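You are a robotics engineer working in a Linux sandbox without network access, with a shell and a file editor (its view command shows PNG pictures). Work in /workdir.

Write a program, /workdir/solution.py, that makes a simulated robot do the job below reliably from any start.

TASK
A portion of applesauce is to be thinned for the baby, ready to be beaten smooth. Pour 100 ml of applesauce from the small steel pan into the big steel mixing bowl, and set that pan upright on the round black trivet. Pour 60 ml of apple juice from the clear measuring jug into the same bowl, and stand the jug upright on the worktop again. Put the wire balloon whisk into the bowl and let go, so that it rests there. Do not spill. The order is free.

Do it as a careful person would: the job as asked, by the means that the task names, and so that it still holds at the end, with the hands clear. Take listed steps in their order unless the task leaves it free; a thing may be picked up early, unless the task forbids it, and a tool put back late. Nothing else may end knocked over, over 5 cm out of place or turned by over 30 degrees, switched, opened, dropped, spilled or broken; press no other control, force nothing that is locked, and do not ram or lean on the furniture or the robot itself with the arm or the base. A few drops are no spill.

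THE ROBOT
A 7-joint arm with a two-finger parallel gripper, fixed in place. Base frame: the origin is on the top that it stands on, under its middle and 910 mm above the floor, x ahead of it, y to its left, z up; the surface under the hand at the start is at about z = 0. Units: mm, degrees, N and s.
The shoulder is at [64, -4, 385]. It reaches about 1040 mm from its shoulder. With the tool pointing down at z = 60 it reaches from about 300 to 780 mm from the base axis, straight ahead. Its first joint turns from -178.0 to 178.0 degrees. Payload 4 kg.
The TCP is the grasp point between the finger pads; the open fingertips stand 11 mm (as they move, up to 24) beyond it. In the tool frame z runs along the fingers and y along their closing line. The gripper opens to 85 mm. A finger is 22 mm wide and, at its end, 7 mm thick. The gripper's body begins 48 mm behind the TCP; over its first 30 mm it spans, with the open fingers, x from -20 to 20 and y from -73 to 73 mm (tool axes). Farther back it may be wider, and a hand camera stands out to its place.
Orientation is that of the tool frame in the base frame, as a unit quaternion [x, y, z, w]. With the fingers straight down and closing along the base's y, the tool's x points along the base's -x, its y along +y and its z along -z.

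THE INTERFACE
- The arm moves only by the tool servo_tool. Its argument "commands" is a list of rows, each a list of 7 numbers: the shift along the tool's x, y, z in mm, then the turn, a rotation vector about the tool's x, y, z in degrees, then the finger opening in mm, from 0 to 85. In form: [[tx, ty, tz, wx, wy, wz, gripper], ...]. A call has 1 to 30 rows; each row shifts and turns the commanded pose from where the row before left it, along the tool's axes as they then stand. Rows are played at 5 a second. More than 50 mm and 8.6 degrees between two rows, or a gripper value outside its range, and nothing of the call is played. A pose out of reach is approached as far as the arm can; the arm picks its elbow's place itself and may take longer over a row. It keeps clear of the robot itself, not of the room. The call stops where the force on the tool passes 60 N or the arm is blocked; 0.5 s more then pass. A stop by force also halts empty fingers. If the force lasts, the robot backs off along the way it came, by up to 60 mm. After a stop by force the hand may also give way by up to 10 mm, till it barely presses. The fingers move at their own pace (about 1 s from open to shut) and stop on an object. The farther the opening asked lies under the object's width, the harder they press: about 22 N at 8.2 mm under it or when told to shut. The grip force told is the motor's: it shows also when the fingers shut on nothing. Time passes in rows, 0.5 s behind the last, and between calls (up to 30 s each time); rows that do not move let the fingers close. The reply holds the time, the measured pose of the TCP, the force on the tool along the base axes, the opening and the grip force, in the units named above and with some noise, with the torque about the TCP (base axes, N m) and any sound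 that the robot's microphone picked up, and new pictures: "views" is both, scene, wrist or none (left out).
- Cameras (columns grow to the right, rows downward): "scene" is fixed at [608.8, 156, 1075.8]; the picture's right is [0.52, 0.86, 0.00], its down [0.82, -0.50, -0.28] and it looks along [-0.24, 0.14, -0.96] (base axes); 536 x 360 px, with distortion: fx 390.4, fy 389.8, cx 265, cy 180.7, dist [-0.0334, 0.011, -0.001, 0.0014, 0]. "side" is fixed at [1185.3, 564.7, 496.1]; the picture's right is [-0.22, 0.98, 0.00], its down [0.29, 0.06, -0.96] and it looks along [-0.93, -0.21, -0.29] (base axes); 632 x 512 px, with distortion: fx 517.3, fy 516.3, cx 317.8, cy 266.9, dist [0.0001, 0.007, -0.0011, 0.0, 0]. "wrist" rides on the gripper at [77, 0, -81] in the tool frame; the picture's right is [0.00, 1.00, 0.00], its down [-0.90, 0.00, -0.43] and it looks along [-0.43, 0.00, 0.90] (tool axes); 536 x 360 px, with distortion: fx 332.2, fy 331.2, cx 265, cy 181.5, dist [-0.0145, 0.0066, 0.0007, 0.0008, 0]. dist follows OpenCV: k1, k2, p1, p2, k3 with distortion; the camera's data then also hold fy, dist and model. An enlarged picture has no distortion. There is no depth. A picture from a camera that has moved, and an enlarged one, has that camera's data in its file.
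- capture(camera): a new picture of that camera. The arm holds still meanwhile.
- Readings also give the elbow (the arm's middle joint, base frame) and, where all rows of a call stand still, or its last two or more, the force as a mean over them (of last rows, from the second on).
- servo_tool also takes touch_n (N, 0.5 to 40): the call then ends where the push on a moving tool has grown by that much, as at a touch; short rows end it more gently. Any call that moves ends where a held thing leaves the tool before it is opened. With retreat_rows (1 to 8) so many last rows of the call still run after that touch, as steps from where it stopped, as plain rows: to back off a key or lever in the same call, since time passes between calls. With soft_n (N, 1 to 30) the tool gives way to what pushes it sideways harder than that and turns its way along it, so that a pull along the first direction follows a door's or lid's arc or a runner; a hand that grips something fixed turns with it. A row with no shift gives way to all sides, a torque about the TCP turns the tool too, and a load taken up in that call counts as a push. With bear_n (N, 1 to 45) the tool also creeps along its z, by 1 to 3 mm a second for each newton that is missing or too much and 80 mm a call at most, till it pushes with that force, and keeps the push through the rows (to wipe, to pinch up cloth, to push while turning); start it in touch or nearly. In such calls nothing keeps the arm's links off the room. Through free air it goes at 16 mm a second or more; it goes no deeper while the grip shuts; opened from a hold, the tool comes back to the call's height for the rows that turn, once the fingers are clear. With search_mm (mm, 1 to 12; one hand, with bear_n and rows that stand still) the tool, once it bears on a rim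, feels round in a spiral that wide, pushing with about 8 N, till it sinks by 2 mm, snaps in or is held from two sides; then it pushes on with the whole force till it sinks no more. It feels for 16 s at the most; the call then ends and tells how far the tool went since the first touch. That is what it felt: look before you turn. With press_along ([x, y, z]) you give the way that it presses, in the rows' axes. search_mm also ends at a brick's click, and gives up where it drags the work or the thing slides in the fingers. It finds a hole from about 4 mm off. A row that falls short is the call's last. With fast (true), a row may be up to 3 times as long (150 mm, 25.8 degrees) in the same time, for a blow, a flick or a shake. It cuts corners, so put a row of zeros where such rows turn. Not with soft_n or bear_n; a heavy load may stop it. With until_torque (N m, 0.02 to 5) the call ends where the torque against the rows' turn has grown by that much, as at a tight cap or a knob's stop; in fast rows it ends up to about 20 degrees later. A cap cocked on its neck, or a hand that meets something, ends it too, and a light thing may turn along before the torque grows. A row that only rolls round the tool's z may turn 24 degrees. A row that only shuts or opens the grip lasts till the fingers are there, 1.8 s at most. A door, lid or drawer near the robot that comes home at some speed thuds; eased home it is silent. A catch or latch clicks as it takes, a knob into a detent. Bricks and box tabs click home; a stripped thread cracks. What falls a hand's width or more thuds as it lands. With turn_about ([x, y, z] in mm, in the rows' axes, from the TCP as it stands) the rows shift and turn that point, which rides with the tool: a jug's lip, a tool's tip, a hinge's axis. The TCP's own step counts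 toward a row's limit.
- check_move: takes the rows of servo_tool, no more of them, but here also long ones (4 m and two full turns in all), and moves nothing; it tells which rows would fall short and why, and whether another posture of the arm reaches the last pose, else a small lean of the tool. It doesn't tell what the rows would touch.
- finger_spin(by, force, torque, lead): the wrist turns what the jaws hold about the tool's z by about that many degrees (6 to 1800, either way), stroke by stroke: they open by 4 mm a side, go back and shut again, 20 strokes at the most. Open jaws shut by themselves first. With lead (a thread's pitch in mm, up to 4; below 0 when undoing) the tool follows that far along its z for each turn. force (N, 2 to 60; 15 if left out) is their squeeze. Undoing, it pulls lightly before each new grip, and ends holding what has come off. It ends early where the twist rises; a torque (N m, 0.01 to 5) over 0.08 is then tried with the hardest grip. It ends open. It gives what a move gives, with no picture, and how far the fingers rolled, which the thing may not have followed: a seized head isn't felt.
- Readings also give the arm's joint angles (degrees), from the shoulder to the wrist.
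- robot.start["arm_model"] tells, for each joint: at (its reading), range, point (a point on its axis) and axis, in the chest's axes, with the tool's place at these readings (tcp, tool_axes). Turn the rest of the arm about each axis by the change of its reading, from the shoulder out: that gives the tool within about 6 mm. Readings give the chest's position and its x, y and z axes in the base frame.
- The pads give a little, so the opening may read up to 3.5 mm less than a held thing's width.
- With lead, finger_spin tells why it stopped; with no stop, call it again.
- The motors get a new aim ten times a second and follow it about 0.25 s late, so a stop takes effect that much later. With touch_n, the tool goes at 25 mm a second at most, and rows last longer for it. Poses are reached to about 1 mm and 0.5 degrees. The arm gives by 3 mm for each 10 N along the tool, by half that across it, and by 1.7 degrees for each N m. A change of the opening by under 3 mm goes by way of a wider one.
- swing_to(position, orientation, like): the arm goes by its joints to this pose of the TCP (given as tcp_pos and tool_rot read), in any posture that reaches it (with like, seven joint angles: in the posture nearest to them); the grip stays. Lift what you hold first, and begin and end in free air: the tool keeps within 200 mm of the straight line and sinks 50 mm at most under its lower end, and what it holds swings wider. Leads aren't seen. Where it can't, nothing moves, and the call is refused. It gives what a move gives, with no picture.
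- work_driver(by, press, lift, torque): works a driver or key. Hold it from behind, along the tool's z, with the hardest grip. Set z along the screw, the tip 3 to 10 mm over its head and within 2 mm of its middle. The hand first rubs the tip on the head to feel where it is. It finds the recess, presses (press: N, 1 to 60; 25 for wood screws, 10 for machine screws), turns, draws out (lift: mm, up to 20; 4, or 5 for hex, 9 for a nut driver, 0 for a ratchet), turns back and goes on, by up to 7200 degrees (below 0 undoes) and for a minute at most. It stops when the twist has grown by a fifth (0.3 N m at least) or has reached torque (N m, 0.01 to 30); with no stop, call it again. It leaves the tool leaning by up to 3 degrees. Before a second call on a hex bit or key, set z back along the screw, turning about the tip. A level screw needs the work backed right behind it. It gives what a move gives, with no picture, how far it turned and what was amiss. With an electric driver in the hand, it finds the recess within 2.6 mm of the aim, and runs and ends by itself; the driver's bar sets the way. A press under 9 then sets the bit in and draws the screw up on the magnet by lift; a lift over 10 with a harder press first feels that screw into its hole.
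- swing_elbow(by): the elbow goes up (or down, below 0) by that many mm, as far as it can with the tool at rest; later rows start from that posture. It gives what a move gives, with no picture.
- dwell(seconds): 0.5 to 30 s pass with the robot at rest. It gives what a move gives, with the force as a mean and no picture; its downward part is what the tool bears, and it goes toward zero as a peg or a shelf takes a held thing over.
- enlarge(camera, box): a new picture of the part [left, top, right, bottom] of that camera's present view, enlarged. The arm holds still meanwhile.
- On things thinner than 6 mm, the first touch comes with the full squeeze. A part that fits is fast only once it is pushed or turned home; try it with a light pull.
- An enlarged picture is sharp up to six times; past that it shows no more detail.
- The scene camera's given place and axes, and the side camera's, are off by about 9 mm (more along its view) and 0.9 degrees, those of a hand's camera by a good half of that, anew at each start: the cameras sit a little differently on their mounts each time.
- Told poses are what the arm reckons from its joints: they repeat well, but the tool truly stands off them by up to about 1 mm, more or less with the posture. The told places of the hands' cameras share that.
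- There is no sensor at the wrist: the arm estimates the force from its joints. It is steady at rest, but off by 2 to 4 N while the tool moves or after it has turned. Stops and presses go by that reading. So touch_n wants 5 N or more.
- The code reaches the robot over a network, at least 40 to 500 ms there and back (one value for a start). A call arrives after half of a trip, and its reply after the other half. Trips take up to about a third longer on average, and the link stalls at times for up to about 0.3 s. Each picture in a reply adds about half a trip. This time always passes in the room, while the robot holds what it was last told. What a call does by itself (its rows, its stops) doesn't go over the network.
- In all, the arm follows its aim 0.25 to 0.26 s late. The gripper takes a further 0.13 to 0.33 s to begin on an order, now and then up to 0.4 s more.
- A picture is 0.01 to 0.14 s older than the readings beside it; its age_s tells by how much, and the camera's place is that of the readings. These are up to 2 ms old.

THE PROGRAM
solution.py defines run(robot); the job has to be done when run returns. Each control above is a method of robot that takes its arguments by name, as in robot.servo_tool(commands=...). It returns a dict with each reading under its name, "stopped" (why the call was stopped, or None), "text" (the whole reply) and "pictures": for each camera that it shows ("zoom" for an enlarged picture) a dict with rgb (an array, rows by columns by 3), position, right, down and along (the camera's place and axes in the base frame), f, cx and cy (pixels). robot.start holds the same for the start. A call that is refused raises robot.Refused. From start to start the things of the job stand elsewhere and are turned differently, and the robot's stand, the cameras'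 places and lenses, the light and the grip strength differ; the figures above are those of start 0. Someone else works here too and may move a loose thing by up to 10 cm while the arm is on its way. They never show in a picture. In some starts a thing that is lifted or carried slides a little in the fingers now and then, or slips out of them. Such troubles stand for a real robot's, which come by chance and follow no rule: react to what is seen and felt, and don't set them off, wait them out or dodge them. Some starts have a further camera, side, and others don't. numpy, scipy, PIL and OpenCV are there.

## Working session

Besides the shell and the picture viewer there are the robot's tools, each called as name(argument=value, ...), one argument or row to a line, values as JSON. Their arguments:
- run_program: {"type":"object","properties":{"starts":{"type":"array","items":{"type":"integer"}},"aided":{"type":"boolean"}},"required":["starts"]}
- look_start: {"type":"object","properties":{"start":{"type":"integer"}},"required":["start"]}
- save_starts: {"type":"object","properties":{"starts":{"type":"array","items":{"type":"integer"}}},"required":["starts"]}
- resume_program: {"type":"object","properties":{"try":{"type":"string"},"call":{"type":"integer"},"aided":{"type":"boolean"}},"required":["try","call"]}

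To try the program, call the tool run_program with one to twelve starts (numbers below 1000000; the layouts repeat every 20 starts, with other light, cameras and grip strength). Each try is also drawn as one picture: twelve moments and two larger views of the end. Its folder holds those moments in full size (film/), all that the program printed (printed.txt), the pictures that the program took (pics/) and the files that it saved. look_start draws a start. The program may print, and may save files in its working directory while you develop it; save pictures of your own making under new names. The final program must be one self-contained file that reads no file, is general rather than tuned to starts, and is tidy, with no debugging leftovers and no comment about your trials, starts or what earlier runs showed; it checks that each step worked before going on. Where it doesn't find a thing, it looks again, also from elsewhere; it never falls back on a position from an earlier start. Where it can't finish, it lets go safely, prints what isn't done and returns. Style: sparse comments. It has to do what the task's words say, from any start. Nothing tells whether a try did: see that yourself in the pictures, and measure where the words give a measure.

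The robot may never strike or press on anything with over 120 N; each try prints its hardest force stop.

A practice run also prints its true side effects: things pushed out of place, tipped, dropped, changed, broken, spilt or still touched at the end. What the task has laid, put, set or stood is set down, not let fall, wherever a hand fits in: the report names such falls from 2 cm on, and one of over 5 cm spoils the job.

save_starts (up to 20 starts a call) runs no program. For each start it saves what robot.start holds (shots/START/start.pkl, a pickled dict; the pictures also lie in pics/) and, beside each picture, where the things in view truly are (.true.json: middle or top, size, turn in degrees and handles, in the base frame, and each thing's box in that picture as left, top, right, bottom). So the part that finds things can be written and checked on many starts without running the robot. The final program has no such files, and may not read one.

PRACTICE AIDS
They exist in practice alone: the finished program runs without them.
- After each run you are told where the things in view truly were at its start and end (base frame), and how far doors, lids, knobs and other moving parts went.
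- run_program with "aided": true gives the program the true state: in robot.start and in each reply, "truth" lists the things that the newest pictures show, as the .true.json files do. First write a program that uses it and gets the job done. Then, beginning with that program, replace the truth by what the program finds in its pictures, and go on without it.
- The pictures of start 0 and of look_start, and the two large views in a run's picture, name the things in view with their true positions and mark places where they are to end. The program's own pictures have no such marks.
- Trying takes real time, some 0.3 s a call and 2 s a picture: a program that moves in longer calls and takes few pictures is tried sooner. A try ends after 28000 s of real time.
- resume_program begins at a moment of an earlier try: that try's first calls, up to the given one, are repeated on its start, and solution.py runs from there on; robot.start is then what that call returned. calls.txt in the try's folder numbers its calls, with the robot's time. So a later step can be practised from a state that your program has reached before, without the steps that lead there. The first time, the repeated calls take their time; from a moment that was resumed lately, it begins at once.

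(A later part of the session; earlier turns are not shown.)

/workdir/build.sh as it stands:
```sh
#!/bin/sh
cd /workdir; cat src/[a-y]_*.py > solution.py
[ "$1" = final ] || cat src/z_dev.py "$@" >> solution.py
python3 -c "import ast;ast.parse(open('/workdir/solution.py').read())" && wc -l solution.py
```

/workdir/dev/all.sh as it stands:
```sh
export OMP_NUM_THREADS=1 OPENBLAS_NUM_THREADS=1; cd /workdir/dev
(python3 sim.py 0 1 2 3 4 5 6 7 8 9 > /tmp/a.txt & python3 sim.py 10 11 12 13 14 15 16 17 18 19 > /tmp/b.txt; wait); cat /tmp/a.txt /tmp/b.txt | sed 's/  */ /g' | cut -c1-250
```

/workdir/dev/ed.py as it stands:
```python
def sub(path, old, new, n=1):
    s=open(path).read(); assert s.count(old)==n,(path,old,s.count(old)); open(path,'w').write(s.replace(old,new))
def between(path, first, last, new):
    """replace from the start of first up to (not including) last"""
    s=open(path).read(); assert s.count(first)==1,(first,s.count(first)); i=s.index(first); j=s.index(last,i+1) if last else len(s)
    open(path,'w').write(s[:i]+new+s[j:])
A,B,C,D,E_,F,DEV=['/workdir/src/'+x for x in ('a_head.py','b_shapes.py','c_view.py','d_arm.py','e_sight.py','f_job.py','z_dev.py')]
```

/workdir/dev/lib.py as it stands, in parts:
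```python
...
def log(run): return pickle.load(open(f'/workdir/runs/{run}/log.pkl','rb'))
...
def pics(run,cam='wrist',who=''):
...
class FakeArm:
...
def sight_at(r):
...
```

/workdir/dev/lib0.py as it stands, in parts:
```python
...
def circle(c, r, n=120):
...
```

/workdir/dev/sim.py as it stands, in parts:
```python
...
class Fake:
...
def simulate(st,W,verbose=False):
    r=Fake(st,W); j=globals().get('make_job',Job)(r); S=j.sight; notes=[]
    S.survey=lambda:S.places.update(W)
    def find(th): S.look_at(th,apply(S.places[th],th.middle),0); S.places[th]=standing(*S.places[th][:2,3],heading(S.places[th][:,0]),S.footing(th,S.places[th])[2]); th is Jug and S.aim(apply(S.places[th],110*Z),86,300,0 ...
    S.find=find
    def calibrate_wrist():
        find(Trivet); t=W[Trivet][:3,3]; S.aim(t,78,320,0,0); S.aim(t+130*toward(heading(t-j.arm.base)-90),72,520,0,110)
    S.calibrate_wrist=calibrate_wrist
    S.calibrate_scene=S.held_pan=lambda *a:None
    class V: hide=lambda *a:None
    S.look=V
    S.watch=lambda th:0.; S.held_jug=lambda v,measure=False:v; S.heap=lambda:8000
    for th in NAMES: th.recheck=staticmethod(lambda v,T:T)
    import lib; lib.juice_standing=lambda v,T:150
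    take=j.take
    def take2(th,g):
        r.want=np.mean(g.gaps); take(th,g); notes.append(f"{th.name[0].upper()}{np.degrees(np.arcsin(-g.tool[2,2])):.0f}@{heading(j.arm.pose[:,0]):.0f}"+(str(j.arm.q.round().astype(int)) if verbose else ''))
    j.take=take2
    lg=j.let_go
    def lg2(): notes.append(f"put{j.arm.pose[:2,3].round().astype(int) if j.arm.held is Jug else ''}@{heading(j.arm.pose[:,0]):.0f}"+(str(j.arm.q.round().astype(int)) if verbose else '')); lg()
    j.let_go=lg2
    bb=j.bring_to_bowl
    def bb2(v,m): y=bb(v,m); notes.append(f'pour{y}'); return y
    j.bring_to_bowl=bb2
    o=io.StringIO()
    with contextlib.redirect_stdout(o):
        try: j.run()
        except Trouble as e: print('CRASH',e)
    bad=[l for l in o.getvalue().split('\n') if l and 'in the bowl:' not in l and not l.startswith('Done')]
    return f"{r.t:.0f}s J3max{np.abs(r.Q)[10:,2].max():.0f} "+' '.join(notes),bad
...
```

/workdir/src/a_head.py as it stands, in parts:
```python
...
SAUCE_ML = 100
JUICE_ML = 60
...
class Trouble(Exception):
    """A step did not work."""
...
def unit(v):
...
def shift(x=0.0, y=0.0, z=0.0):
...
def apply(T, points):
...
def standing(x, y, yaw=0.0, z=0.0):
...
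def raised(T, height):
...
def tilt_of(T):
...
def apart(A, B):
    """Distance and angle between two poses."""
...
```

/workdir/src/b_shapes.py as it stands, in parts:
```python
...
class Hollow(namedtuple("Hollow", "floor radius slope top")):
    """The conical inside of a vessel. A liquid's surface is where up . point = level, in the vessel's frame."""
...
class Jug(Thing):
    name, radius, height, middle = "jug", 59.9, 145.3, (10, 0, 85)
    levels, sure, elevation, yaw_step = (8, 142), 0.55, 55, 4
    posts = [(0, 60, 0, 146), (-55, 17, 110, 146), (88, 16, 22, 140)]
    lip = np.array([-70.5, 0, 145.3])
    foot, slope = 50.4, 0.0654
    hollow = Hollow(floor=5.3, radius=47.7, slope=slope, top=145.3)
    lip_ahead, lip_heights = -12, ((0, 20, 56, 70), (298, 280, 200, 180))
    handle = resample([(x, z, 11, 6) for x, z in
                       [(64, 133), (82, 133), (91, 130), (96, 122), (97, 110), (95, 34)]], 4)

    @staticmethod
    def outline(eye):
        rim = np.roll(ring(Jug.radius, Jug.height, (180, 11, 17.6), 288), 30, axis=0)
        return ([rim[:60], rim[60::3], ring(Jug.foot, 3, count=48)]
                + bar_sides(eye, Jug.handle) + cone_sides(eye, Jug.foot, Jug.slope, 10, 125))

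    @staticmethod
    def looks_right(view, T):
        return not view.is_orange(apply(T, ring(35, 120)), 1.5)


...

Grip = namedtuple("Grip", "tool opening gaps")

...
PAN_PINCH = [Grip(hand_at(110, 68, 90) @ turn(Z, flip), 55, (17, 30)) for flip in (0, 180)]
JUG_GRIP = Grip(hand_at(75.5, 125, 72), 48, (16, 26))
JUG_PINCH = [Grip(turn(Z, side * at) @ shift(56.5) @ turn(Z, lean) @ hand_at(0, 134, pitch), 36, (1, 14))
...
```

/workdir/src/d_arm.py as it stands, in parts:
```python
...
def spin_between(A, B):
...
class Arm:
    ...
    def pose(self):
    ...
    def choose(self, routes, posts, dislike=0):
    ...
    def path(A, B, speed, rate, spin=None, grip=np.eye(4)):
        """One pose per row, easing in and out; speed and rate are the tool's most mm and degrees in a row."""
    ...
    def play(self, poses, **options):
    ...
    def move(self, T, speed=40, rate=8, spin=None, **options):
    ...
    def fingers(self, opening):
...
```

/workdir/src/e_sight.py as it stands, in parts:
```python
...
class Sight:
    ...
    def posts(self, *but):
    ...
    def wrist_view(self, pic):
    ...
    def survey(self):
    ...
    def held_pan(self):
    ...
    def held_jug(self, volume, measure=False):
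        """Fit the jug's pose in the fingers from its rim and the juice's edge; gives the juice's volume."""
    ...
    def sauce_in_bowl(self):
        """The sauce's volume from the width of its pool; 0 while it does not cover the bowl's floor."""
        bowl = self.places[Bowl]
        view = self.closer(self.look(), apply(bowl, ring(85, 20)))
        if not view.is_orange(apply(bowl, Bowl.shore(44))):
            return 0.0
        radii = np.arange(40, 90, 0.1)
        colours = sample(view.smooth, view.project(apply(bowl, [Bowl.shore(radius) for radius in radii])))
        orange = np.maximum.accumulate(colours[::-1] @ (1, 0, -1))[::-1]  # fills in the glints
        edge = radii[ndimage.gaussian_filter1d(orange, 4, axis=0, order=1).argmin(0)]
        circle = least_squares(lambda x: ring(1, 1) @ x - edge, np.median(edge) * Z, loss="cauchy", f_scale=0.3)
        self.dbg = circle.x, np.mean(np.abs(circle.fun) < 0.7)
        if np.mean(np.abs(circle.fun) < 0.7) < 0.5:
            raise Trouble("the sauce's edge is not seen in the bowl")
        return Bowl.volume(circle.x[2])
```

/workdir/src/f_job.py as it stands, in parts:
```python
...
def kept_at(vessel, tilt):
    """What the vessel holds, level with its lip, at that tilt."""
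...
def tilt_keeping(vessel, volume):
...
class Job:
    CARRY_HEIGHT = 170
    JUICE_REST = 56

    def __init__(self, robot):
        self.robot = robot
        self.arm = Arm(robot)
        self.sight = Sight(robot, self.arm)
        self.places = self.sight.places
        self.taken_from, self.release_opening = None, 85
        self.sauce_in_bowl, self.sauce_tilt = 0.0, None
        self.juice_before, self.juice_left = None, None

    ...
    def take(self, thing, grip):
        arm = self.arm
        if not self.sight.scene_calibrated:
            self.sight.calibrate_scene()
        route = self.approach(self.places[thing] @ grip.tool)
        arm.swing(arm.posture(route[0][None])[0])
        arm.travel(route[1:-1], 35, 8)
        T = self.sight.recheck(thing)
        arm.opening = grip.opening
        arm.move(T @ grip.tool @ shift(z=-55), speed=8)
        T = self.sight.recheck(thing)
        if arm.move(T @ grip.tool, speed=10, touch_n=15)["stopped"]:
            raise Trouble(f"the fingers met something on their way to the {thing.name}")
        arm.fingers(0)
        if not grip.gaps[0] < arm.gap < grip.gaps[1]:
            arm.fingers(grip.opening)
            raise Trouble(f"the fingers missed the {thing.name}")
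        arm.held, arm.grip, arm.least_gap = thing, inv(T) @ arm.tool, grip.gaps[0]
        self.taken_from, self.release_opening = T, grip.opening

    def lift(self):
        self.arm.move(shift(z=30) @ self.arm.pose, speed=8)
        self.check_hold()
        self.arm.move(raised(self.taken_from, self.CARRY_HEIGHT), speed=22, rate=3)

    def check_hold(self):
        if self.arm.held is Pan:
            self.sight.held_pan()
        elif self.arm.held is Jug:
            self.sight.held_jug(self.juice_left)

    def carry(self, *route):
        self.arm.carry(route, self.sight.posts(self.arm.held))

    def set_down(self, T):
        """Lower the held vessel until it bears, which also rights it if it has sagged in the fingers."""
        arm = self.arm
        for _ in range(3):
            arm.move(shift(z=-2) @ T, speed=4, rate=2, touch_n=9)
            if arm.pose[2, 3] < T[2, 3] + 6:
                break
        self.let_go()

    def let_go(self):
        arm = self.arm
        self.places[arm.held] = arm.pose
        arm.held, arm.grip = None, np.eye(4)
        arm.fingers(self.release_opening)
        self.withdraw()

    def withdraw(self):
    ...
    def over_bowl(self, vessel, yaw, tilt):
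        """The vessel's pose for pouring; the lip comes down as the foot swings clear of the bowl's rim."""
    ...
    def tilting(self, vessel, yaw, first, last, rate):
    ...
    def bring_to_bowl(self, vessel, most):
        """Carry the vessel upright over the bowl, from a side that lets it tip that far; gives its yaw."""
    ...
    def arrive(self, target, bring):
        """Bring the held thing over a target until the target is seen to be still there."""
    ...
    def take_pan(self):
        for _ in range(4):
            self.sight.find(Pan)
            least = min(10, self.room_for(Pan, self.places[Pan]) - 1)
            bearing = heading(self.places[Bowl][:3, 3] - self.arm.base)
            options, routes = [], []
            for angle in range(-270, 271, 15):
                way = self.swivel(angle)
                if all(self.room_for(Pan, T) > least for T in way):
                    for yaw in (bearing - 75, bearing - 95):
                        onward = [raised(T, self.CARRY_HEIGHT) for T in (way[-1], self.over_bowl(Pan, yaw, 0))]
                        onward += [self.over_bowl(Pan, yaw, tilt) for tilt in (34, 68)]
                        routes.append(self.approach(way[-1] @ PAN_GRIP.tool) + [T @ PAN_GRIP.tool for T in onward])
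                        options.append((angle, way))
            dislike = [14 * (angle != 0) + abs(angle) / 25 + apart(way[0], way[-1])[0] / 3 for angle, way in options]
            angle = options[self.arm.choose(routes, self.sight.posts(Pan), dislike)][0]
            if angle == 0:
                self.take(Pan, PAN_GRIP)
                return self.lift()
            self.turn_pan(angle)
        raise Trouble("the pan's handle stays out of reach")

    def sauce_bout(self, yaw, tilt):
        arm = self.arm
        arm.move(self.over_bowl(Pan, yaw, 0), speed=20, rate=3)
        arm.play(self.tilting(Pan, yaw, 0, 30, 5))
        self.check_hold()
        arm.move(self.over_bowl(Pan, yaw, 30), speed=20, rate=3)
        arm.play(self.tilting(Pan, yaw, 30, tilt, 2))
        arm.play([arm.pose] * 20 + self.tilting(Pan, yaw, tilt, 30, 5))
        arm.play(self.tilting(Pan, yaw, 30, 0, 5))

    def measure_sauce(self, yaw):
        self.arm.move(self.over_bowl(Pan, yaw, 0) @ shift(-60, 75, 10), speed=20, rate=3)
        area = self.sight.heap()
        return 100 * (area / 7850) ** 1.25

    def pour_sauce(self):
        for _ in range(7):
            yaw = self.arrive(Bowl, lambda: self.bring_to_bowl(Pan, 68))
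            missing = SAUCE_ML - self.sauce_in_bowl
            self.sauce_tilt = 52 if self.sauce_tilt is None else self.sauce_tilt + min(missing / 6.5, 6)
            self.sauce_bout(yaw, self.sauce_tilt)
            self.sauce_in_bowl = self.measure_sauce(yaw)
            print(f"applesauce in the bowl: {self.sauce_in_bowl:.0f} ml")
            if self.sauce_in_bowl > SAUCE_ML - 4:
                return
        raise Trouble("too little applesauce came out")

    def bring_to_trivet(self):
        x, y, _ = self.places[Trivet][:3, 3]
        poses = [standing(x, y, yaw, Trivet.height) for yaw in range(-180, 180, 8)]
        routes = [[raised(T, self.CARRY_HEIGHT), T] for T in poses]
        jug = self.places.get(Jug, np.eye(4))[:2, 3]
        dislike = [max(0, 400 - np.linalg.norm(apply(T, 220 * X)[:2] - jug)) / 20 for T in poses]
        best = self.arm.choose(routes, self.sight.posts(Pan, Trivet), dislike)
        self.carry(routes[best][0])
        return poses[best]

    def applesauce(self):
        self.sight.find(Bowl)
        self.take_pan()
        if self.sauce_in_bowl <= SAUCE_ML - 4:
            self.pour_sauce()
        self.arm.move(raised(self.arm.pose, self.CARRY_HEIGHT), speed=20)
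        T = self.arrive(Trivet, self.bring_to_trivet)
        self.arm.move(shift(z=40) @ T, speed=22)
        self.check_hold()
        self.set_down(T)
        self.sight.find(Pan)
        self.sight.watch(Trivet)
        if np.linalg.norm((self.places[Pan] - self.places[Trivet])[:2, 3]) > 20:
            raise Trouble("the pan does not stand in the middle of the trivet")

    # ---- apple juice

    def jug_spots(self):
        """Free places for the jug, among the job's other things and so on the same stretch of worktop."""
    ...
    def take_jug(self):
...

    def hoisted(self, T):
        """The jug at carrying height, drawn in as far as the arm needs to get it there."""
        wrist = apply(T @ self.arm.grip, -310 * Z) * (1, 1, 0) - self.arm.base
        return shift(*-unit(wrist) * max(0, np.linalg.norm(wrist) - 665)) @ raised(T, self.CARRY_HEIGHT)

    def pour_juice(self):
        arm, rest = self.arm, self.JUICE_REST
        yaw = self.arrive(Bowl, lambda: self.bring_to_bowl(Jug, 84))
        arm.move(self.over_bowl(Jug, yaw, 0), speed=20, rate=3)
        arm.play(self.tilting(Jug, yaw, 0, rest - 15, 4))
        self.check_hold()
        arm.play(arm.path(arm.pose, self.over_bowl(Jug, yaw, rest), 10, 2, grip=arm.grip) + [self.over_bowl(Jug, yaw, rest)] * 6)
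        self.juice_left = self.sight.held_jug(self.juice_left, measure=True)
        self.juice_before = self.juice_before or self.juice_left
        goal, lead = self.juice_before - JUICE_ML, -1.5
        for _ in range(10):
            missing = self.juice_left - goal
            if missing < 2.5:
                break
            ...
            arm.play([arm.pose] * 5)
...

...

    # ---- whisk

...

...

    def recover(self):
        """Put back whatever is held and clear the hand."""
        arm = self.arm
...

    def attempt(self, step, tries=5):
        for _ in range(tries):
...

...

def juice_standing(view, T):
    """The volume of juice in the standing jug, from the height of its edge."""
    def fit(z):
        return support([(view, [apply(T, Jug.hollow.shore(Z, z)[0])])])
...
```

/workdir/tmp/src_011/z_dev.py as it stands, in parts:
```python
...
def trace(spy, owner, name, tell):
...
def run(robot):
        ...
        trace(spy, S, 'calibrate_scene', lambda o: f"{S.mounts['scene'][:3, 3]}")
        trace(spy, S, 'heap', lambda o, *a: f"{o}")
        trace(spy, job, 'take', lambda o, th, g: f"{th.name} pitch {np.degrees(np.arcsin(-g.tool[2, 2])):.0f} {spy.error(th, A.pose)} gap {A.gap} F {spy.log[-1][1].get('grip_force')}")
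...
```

```bash
cd /workdir/dev; python3 t13.py "[(4,47.3,.0654)]"; python3 - <<'E'
from ed import *
sub(B,'Hollow(floor=5.3, radius=47.7,','Hollow(floor=4.0, radius=47.3,')
sub(E_,'        self.dbg = circle.x, np.mean(np.abs(circle.fun) < 0.7)\n','')
sub(E_,'np.mean(np.abs(circle.fun) < 0.7) < 0.5','np.mean(np.abs(circle.fun) < 0.7) < 0.4')
sub(DEV,"trace(spy, S, 'heap'","trace(spy, S, 'sauce_in_bowl'")
sub(B,'Grip = namedtuple("Grip", "tool opening gaps")','Grip = namedtuple("Grip", "tool opening gaps leeway", defaults=[10])')
sub(B,'48, (16, 26))','48, (16, 26), 15)')
sub(F,'''        self.taken_from, self.release_opening = None, 85
''','''        self.taken_from, self.taken_by = None, None
''')
sub(F,'self.taken_from, self.release_opening = T, grip.opening','self.taken_from, self.taken_by = T, grip')
sub(F,'arm.fingers(self.release_opening)','arm.fingers(self.taken_by.opening)')
between(F,'    def lift(self):','    def carry(self','''    def lift(self):
        self.arm.move(shift(z=30) @ self.arm.pose, speed=8)
        self.check_hold()
        if not self.held_well():
            raise Trouble(f"the {self.arm.held.name} slid in the fingers")
        self.arm.move(self.hoisted(self.taken_from), speed=14, rate=3)

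    def hoisted(self, T):
        """The held thing at carrying height, drawn in as far as the arm needs to get it there."""
        wrist = apply(T @ self.arm.grip, -310 * Z) * (1, 1, 0) - self.arm.base
        return shift(*-unit(wrist) * max(0, np.linalg.norm(wrist) - 665)) @ raised(T, self.CARRY_HEIGHT)

    def check_hold(self):
        if self.arm.held is Pan:
            self.sight.held_pan()
        elif self.arm.held is Jug:
            self.sight.held_jug(self.juice_left)

    def held_well(self):
        slide, sag = apart(self.arm.grip, self.taken_by.tool)
        return slide < self.taken_by.leeway and sag < 15

''')
between(F,'''    def hoisted(self, T):
        """The jug at''','    def pour_juice','')
sub(F,'''                self.arm.move(shift(z=30) @ self.arm.pose, speed=8)
                return self.check_hold()
''','''                return self.lift()
''')
between(F,'    def sauce_bout(','    def bring_to_trivet','''    def sauce_bout(self, yaw, tilt):
        arm = self.arm
        arm.play(arm.path(arm.pose, self.over_bowl(Pan, yaw, 0), 20, 3, grip=arm.grip) + self.tilting(Pan, yaw, 0, 30, 5))
        self.check_hold()
        self.sauce_tilt, self.sauce_in_bowl = tilt, None
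        arm.play(arm.path(arm.pose, self.over_bowl(Pan, yaw, 30), 20, 3, grip=arm.grip) + self.tilting(Pan, yaw, 30, tilt, 2))
        arm.play([arm.pose] * 20 + self.tilting(Pan, yaw, tilt, 30, 5))
        arm.play(self.tilting(Pan, yaw, 30, 0, 5))

    def measure_sauce(self):
        self.sauce_in_bowl = self.sight.sauce_in_bowl()
        print(f"applesauce in the bowl: {self.sauce_in_bowl:.0f} ml")

    def enough_sauce(self):
        return self.sauce_in_bowl > SAUCE_ML - 4

    def pour_sauce(self):
        """Pour in bouts, each a little steeper than the last, for as long as the grip stays good."""
        while not self.enough_sauce() and self.held_well():
            yaw = self.arrive(Bowl, lambda: self.bring_to_bowl(Pan, 68))
            tilt = self.sauce_tilt + min((SAUCE_ML - self.sauce_in_bowl) / self.SAUCE_PER_DEGREE, 6)
            if tilt > 72:
                raise Trouble("too little applesauce comes out")
            self.sauce_bout(yaw, tilt)
            self.arm.move(self.over_bowl(Pan, yaw, 0) @ shift(-45, 80, 10), speed=20, rate=3)
            self.measure_sauce()
            self.check_hold()

''')
sub(F,'''    JUICE_REST = 56
''','''    SAUCE_ONSET, SAUCE_PER_DEGREE = 44, 6.5
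    JUICE_REST = 56
''')
sub(F,'self.sauce_in_bowl, self.sauce_tilt = 0.0, None','self.sauce_in_bowl, self.sauce_tilt = 0.0, self.SAUCE_ONSET')
sub(F,'''        self.take_pan()
        if self.sauce_in_bowl <= SAUCE_ML - 4:
            self.pour_sauce()
''','''        if self.sauce_in_bowl is None:
            self.measure_sauce()
        self.take_pan()
        self.pour_sauce()
''')
sub(F,'''            raise Trouble("the pan does not stand in the middle of the trivet")
''','''            raise Trouble("the pan does not stand in the middle of the trivet")
        if not self.enough_sauce():
            raise Trouble("the pan needs a fresh grip")
''')
between(F,'    def pour_juice(self):','    # ---- whisk','''    def measure_juice(self, yaw):
        """Measure what is left, once it lies still, with the jug tipped a little short of pouring."""
        arm, rest = self.arm, self.over_bowl(Jug, yaw, self.JUICE_REST)
        arm.play(arm.path(arm.pose, rest, 8, 1.5, grip=arm.grip) + [rest] * 12)
        self.juice_left = self.sight.held_jug(self.juice_left, measure=True)
        self.juice_before = self.juice_before or self.juice_left

    def juice_missing(self):
        return JUICE_ML - (self.juice_before or self.juice_left) + self.juice_left

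    def juice_bout(self, yaw):
        """Tip the jug to where it keeps the right amount; lead learns how much further that is than reckoned."""
        arm, rest, missing, before = self.arm, self.JUICE_REST, self.juice_missing(), self.juice_left
        self.juice_left -= 0.65 * missing if missing > 25 else missing
        tilt = tilt_keeping(Jug, self.juice_left) + self.lead
        arm.play(arm.path(arm.pose, self.over_bowl(Jug, yaw, rest), 10, 2, grip=arm.grip)
                 + self.tilting(Jug, yaw, rest, tilt - 6, 2) + self.tilting(Jug, yaw, tilt - 6, tilt, 0.8))
        arm.play([arm.pose] * 15 + self.tilting(Jug, yaw, tilt, rest + 3, 3))
        self.measure_juice(yaw)
        print(f"apple juice in the bowl: {self.juice_before - self.juice_left:.0f} ml")
        self.lead = min(tilt - tilt_keeping(Jug, self.juice_left) + 0.3 * (before - self.juice_left < 1.5), self.lead + 1.5)

    def pour_juice(self):
        arm, rest = self.arm, self.JUICE_REST
        yaw = self.arrive(Bowl, lambda: self.bring_to_bowl(Jug, 84))
        arm.play(arm.path(arm.pose, self.over_bowl(Jug, yaw, 0), 20, 3, grip=arm.grip) + self.tilting(Jug, yaw, 0, rest - 15, 4))
        self.check_hold()
        self.measure_juice(yaw)
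        self.lead = -1.0
        while self.juice_missing() > 3 and self.held_well() and self.lead < 8:
            self.juice_bout(yaw)
        arm.play(arm.path(arm.pose, self.over_bowl(Jug, yaw, rest), 10, 2, grip=arm.grip) + self.tilting(Jug, yaw, rest, 0, 4))
        self.check_hold()

    def apple_juice(self):
        self.sight.find(Bowl)
        self.take_jug()
        if self.juice_missing() > 4:
            self.pour_juice()
        poses = [standing(*spot[:2], yaw) for spot in self.jug_spots() for yaw in range(-180, 180, 12)]
        routes = [[self.hoisted(T), shift(z=40) @ T, T] for T in poses]
        best = self.arm.choose(routes, self.sight.posts(Jug), 30 * (np.arange(len(poses)) // 30))
        self.carry(*routes[best][:2])
        self.check_hold()
        self.set_down(poses[best])
        self.sight.find(Jug)
        if self.juice_missing() > 4:
            raise Trouble("the jug needs a fresh grip")

''')
between(F,'    def attempt(self','\n\ndef juice_standing','''    def attempt(self, step, tries=7):
        for _ in range(tries):
            try:
                step()
                return True
            except (Trouble, self.robot.Refused) as trouble:
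                print(f"{step.__name__}: {trouble}")
                self.recover()
                if isinstance(trouble, Lost):
                    break
        return False

    def run(self):
        self.sight.survey()
        if not self.attempt(self.sight.calibrate_wrist):
            return print("Not done: anything")
        for step in (self.applesauce, self.apple_juice, self.whisk):
            if not self.attempt(step):
                print(f"Not done: {step.__name__}")
''')
sub('sim.py',"S.heap=lambda:8000","S.sauce_in_bowl=lambda:100")
E
python3 - <<'E'
from lib import *
for run in ['016_start1','016_start11','016_start13','011_start0','011_start4']:
    L=log(run); o=[]
    Zs=pics(run,'zoom','held_jug')
    for w,r in Zs[1:]:
        q=L[r['n']-1][1]; top=L[r['n']-4][1]
        S=sight_at(q); v=S.wrist_view(r['pictures']['zoom']); S.closer=lambda *a:v
        tl=tilt_of(FakeArm(top).pose); t0=tilt_of(S.arm.pose); V=S.held_jug(kept_at(Jug,tl+1),True); dt=tilt_of(S.arm.pose)-t0
        o.append(f"tilt {tl+dt:.1f} true {[t['tilt'] for t in top['truth'] if 'jug' in t['name']]} V {V:.1f} lead {tl+dt-tilt_keeping(Jug,V):.1f} |")
    print(run,*o)
print([round(kept_at(Jug,t)) for t in range(66,80)])
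E
```

```text
4 47.3 0.0654 [2.9 0.9 0.4 0.4 1.8 1.7 0.7] [0.5 0.6 0.1 0.8 0.6 0.9 0.6]
016_start1 tilt 73.3 true [73] V 102.1 lead -2.1 | tilt 74.3 true [74] V 87.3 lead -2.3 | tilt 74.2 true [74] V 83.7 lead -2.5 |
016_start11 tilt 71.9 true [71] V 119.1 lead -2.3 | tilt 72.9 true [73] V 100.6 lead -2.6 | tilt 73.3 true [73] V 91.8 lead -2.9 |
016_start13 tilt 71.7 true [71] V 117.1 lead -2.7 | tilt 73.1 true [73] V 101.0 lead -2.4 | tilt 74.2 true [74] V 87.7 lead -2.3 |
011_start0 tilt 72.0 true [72] V 115.1 lead -2.5 | tilt 73.1 true [73] V 98.4 lead -2.6 | tilt 74.3 true [74] V 85.7 lead -2.4 |
011_start4 tilt 71.6 true [71] V 122.6 lead -2.4 | tilt 72.9 true [72] V 104.6 lead -2.3 | tilt 74.6 true [74] V 87.8 lead -1.9 |
[259, 241, 222, 204, 187, 170, 154, 138, 123, 108, 94, 81, 68, 56]
```

```bash
cd /workdir/dev; python3 - <<'E'
from ed import *
sub(F,'''        self.lead = min(tilt - tilt_keeping(Jug, self.juice_left) + 0.3 * (before - self.juice_left < 1.5), self.lead + 1.5)
''','''        lacked = tilt - self.lead - tilt_keeping(Jug, self.juice_left)
        self.lead += 0.25 if before - self.juice_left < 1.5 else np.clip(lacked / 2, -0.4, 0.2)
''')
sub(F,'''        self.lead = -1.0
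''','')
sub(F,'self.lead < 8','self.lead < 1')
sub(F,'self.juice_before, self.juice_left = None, None','self.juice_before, self.juice_left, self.lead = None, None, self.JUICE_LEAD')
sub(F,'    JUICE_REST = 56\n','    JUICE_REST, JUICE_LEAD = 56, -2.5\n')
sub(F,'0.65 * missing if missing > 25','0.72 * missing if missing > 25')
between(F,'    def recover(self):','    def attempt(','''    def put_back(self):
        arm = self.arm
        here = standing(*arm.pose[:2, 3], spin_between(np.eye(4), arm.pose), self.taken_from[2, 3])
        if apart(arm.pose, here)[0] < 45:
            return self.set_down(here)
        arm.move(raised(here, max(arm.pose[2, 3], self.CARRY_HEIGHT)), speed=20, rate=4)
        self.carry(self.hoisted(self.taken_from), shift(z=50) @ self.taken_from)
        self.set_down(self.taken_from)

    def recover(self):
        """Put back whatever is held and clear the hand."""
        for _ in range(4):
            with suppress(Trouble, self.robot.Refused):
                return self.put_back() if self.arm.held else self.withdraw()

''')
E
sh all.sh | cut -c1-170; cd ..; ./build.sh
```

```text
0 303s J3max82 P90@-167 put@-107 P48@-107 pour-30 put@-100 J70@52 put[329 631]@-73 J72@-73 pour-40 put[329 616]@-48 W90@-90 put@-135 [] 6
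1 268s J3max84 P90@25 put@-80 P48@-80 pour-30 put@-100 J72@-103 pour-30 put[368 615]@-60 W90@-80 put@-120 [] 5
2 270s J3max83 P48@-103 pour-30 put@-100 J70@-22 put[363 617]@-76 J72@-76 pour-30 put[363 603]@-48 W90@-90 put@-135 [] 7
3 272s J3max82 P48@-49 pour-20 put@-100 J70@4 put[332 625]@-74 J72@-74 pour-40 put[332 610]@-48 W90@-90 put@-135 [] 6
4 233s J3max82 P48@-94 pour-30 put@-100 J72@-91 pour-30 put[364 618]@-48 W90@-90 put@-135 [] 5
5 274s J3max82 P48@-35 pour-20 put@-100 J70@61 put[390 611]@-158 J72@-158 pour120 put[390 596]@168 W90@-90 put@-135 [] 6
6 272s J3max83 P48@-86 pour-30 put@-100 J70@155 put[369 616]@-137 J72@-137 pour-30 put[369 601]@-48 W90@-90 put@-135 [] 6
7 316s J3max82 P90@172 put@-68 P48@-68 pour-30 put@-100 J70@3 put[325 627]@-73 J72@-73 pour-40 put[325 612]@-48 W90@-90 put@-135 [] 8
8 313s J3max69 P90@155 put@-70 P48@-70 pour-30 put@-100 J55@-2 put[369 668]@-75 J72@-75 pour-30 put[369 653]@-48 W90@-90 put@-120 [] 7
9 306s J3max83 P90@79 put@-71 P48@-71 pour-30 put@-100 J70@-62 put[360 619]@-76 J72@-76 pour-30 put[360 604]@-48 W90@-90 put@-135 [] 6
10 272s J3max84 P48@-10 pour-40 put@-100 J70@46 put[325 629]@-73 J72@-73 pour-40 put[325 614]@-48 W78@-78 put@-120 [] 6
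11 235s J3max83 P48@-60 pour-30 put@-100 J72@-130 pour-30 put[373 618]@-60 W90@-86 put@-135 [] 4
12 272s J3max69 P48@-39 pour-30 put@-100 J70@36 put[338 676]@-72 J72@-72 pour-30 put[323 661]@-48 W90@-90 put@-120 [] 6
13 262s J3max75 P90@-136 put@-106 P48@-106 pour-30 put@-116 J72@-89 pour-30 put[394 599]@-60 W90@-90 put@-135 [] 6
14 274s J3max83 P48@-67 pour-30 put@-100 J70@76 put[348 622]@-155 J72@-155 pour120 put[348 607]@168 W90@-90 put@-135 [] 7
15 274s J3max82 P48@-101 pour-30 put@-100 J70@156 put[348 622]@-135 J72@-135 pour-30 put[363 607]@-60 W78@-90 put@-0 [] 6
16 279s J3max70 P90@-180 put@-60 P48@-60 pour-30 put@-100 J72@-111 pour-30 put[378 665]@-48 W90@-90 put@-120 [] 6
17 273s J3max82 P48@-95 pour-30 put@-100 J70@56 put[361 620]@-76 J72@-76 pour-30 put[361 605]@-48 W90@-90 put@-135 [] 6
18 272s J3max83 P48@-70 pour-30 put@-100 J70@-24 put[333 625]@-114 J72@-114 pour-30 put[333 610]@-48 W90@-90 put@-135 [] 6
19 272s J3max69 P48@-65 pour-30 put@-100 J70@164 put[328 674]@-132 J72@-132 pour-20 put[313 659]@-36 W90@-90 put@-120 [] 6
1548 solution.py
```

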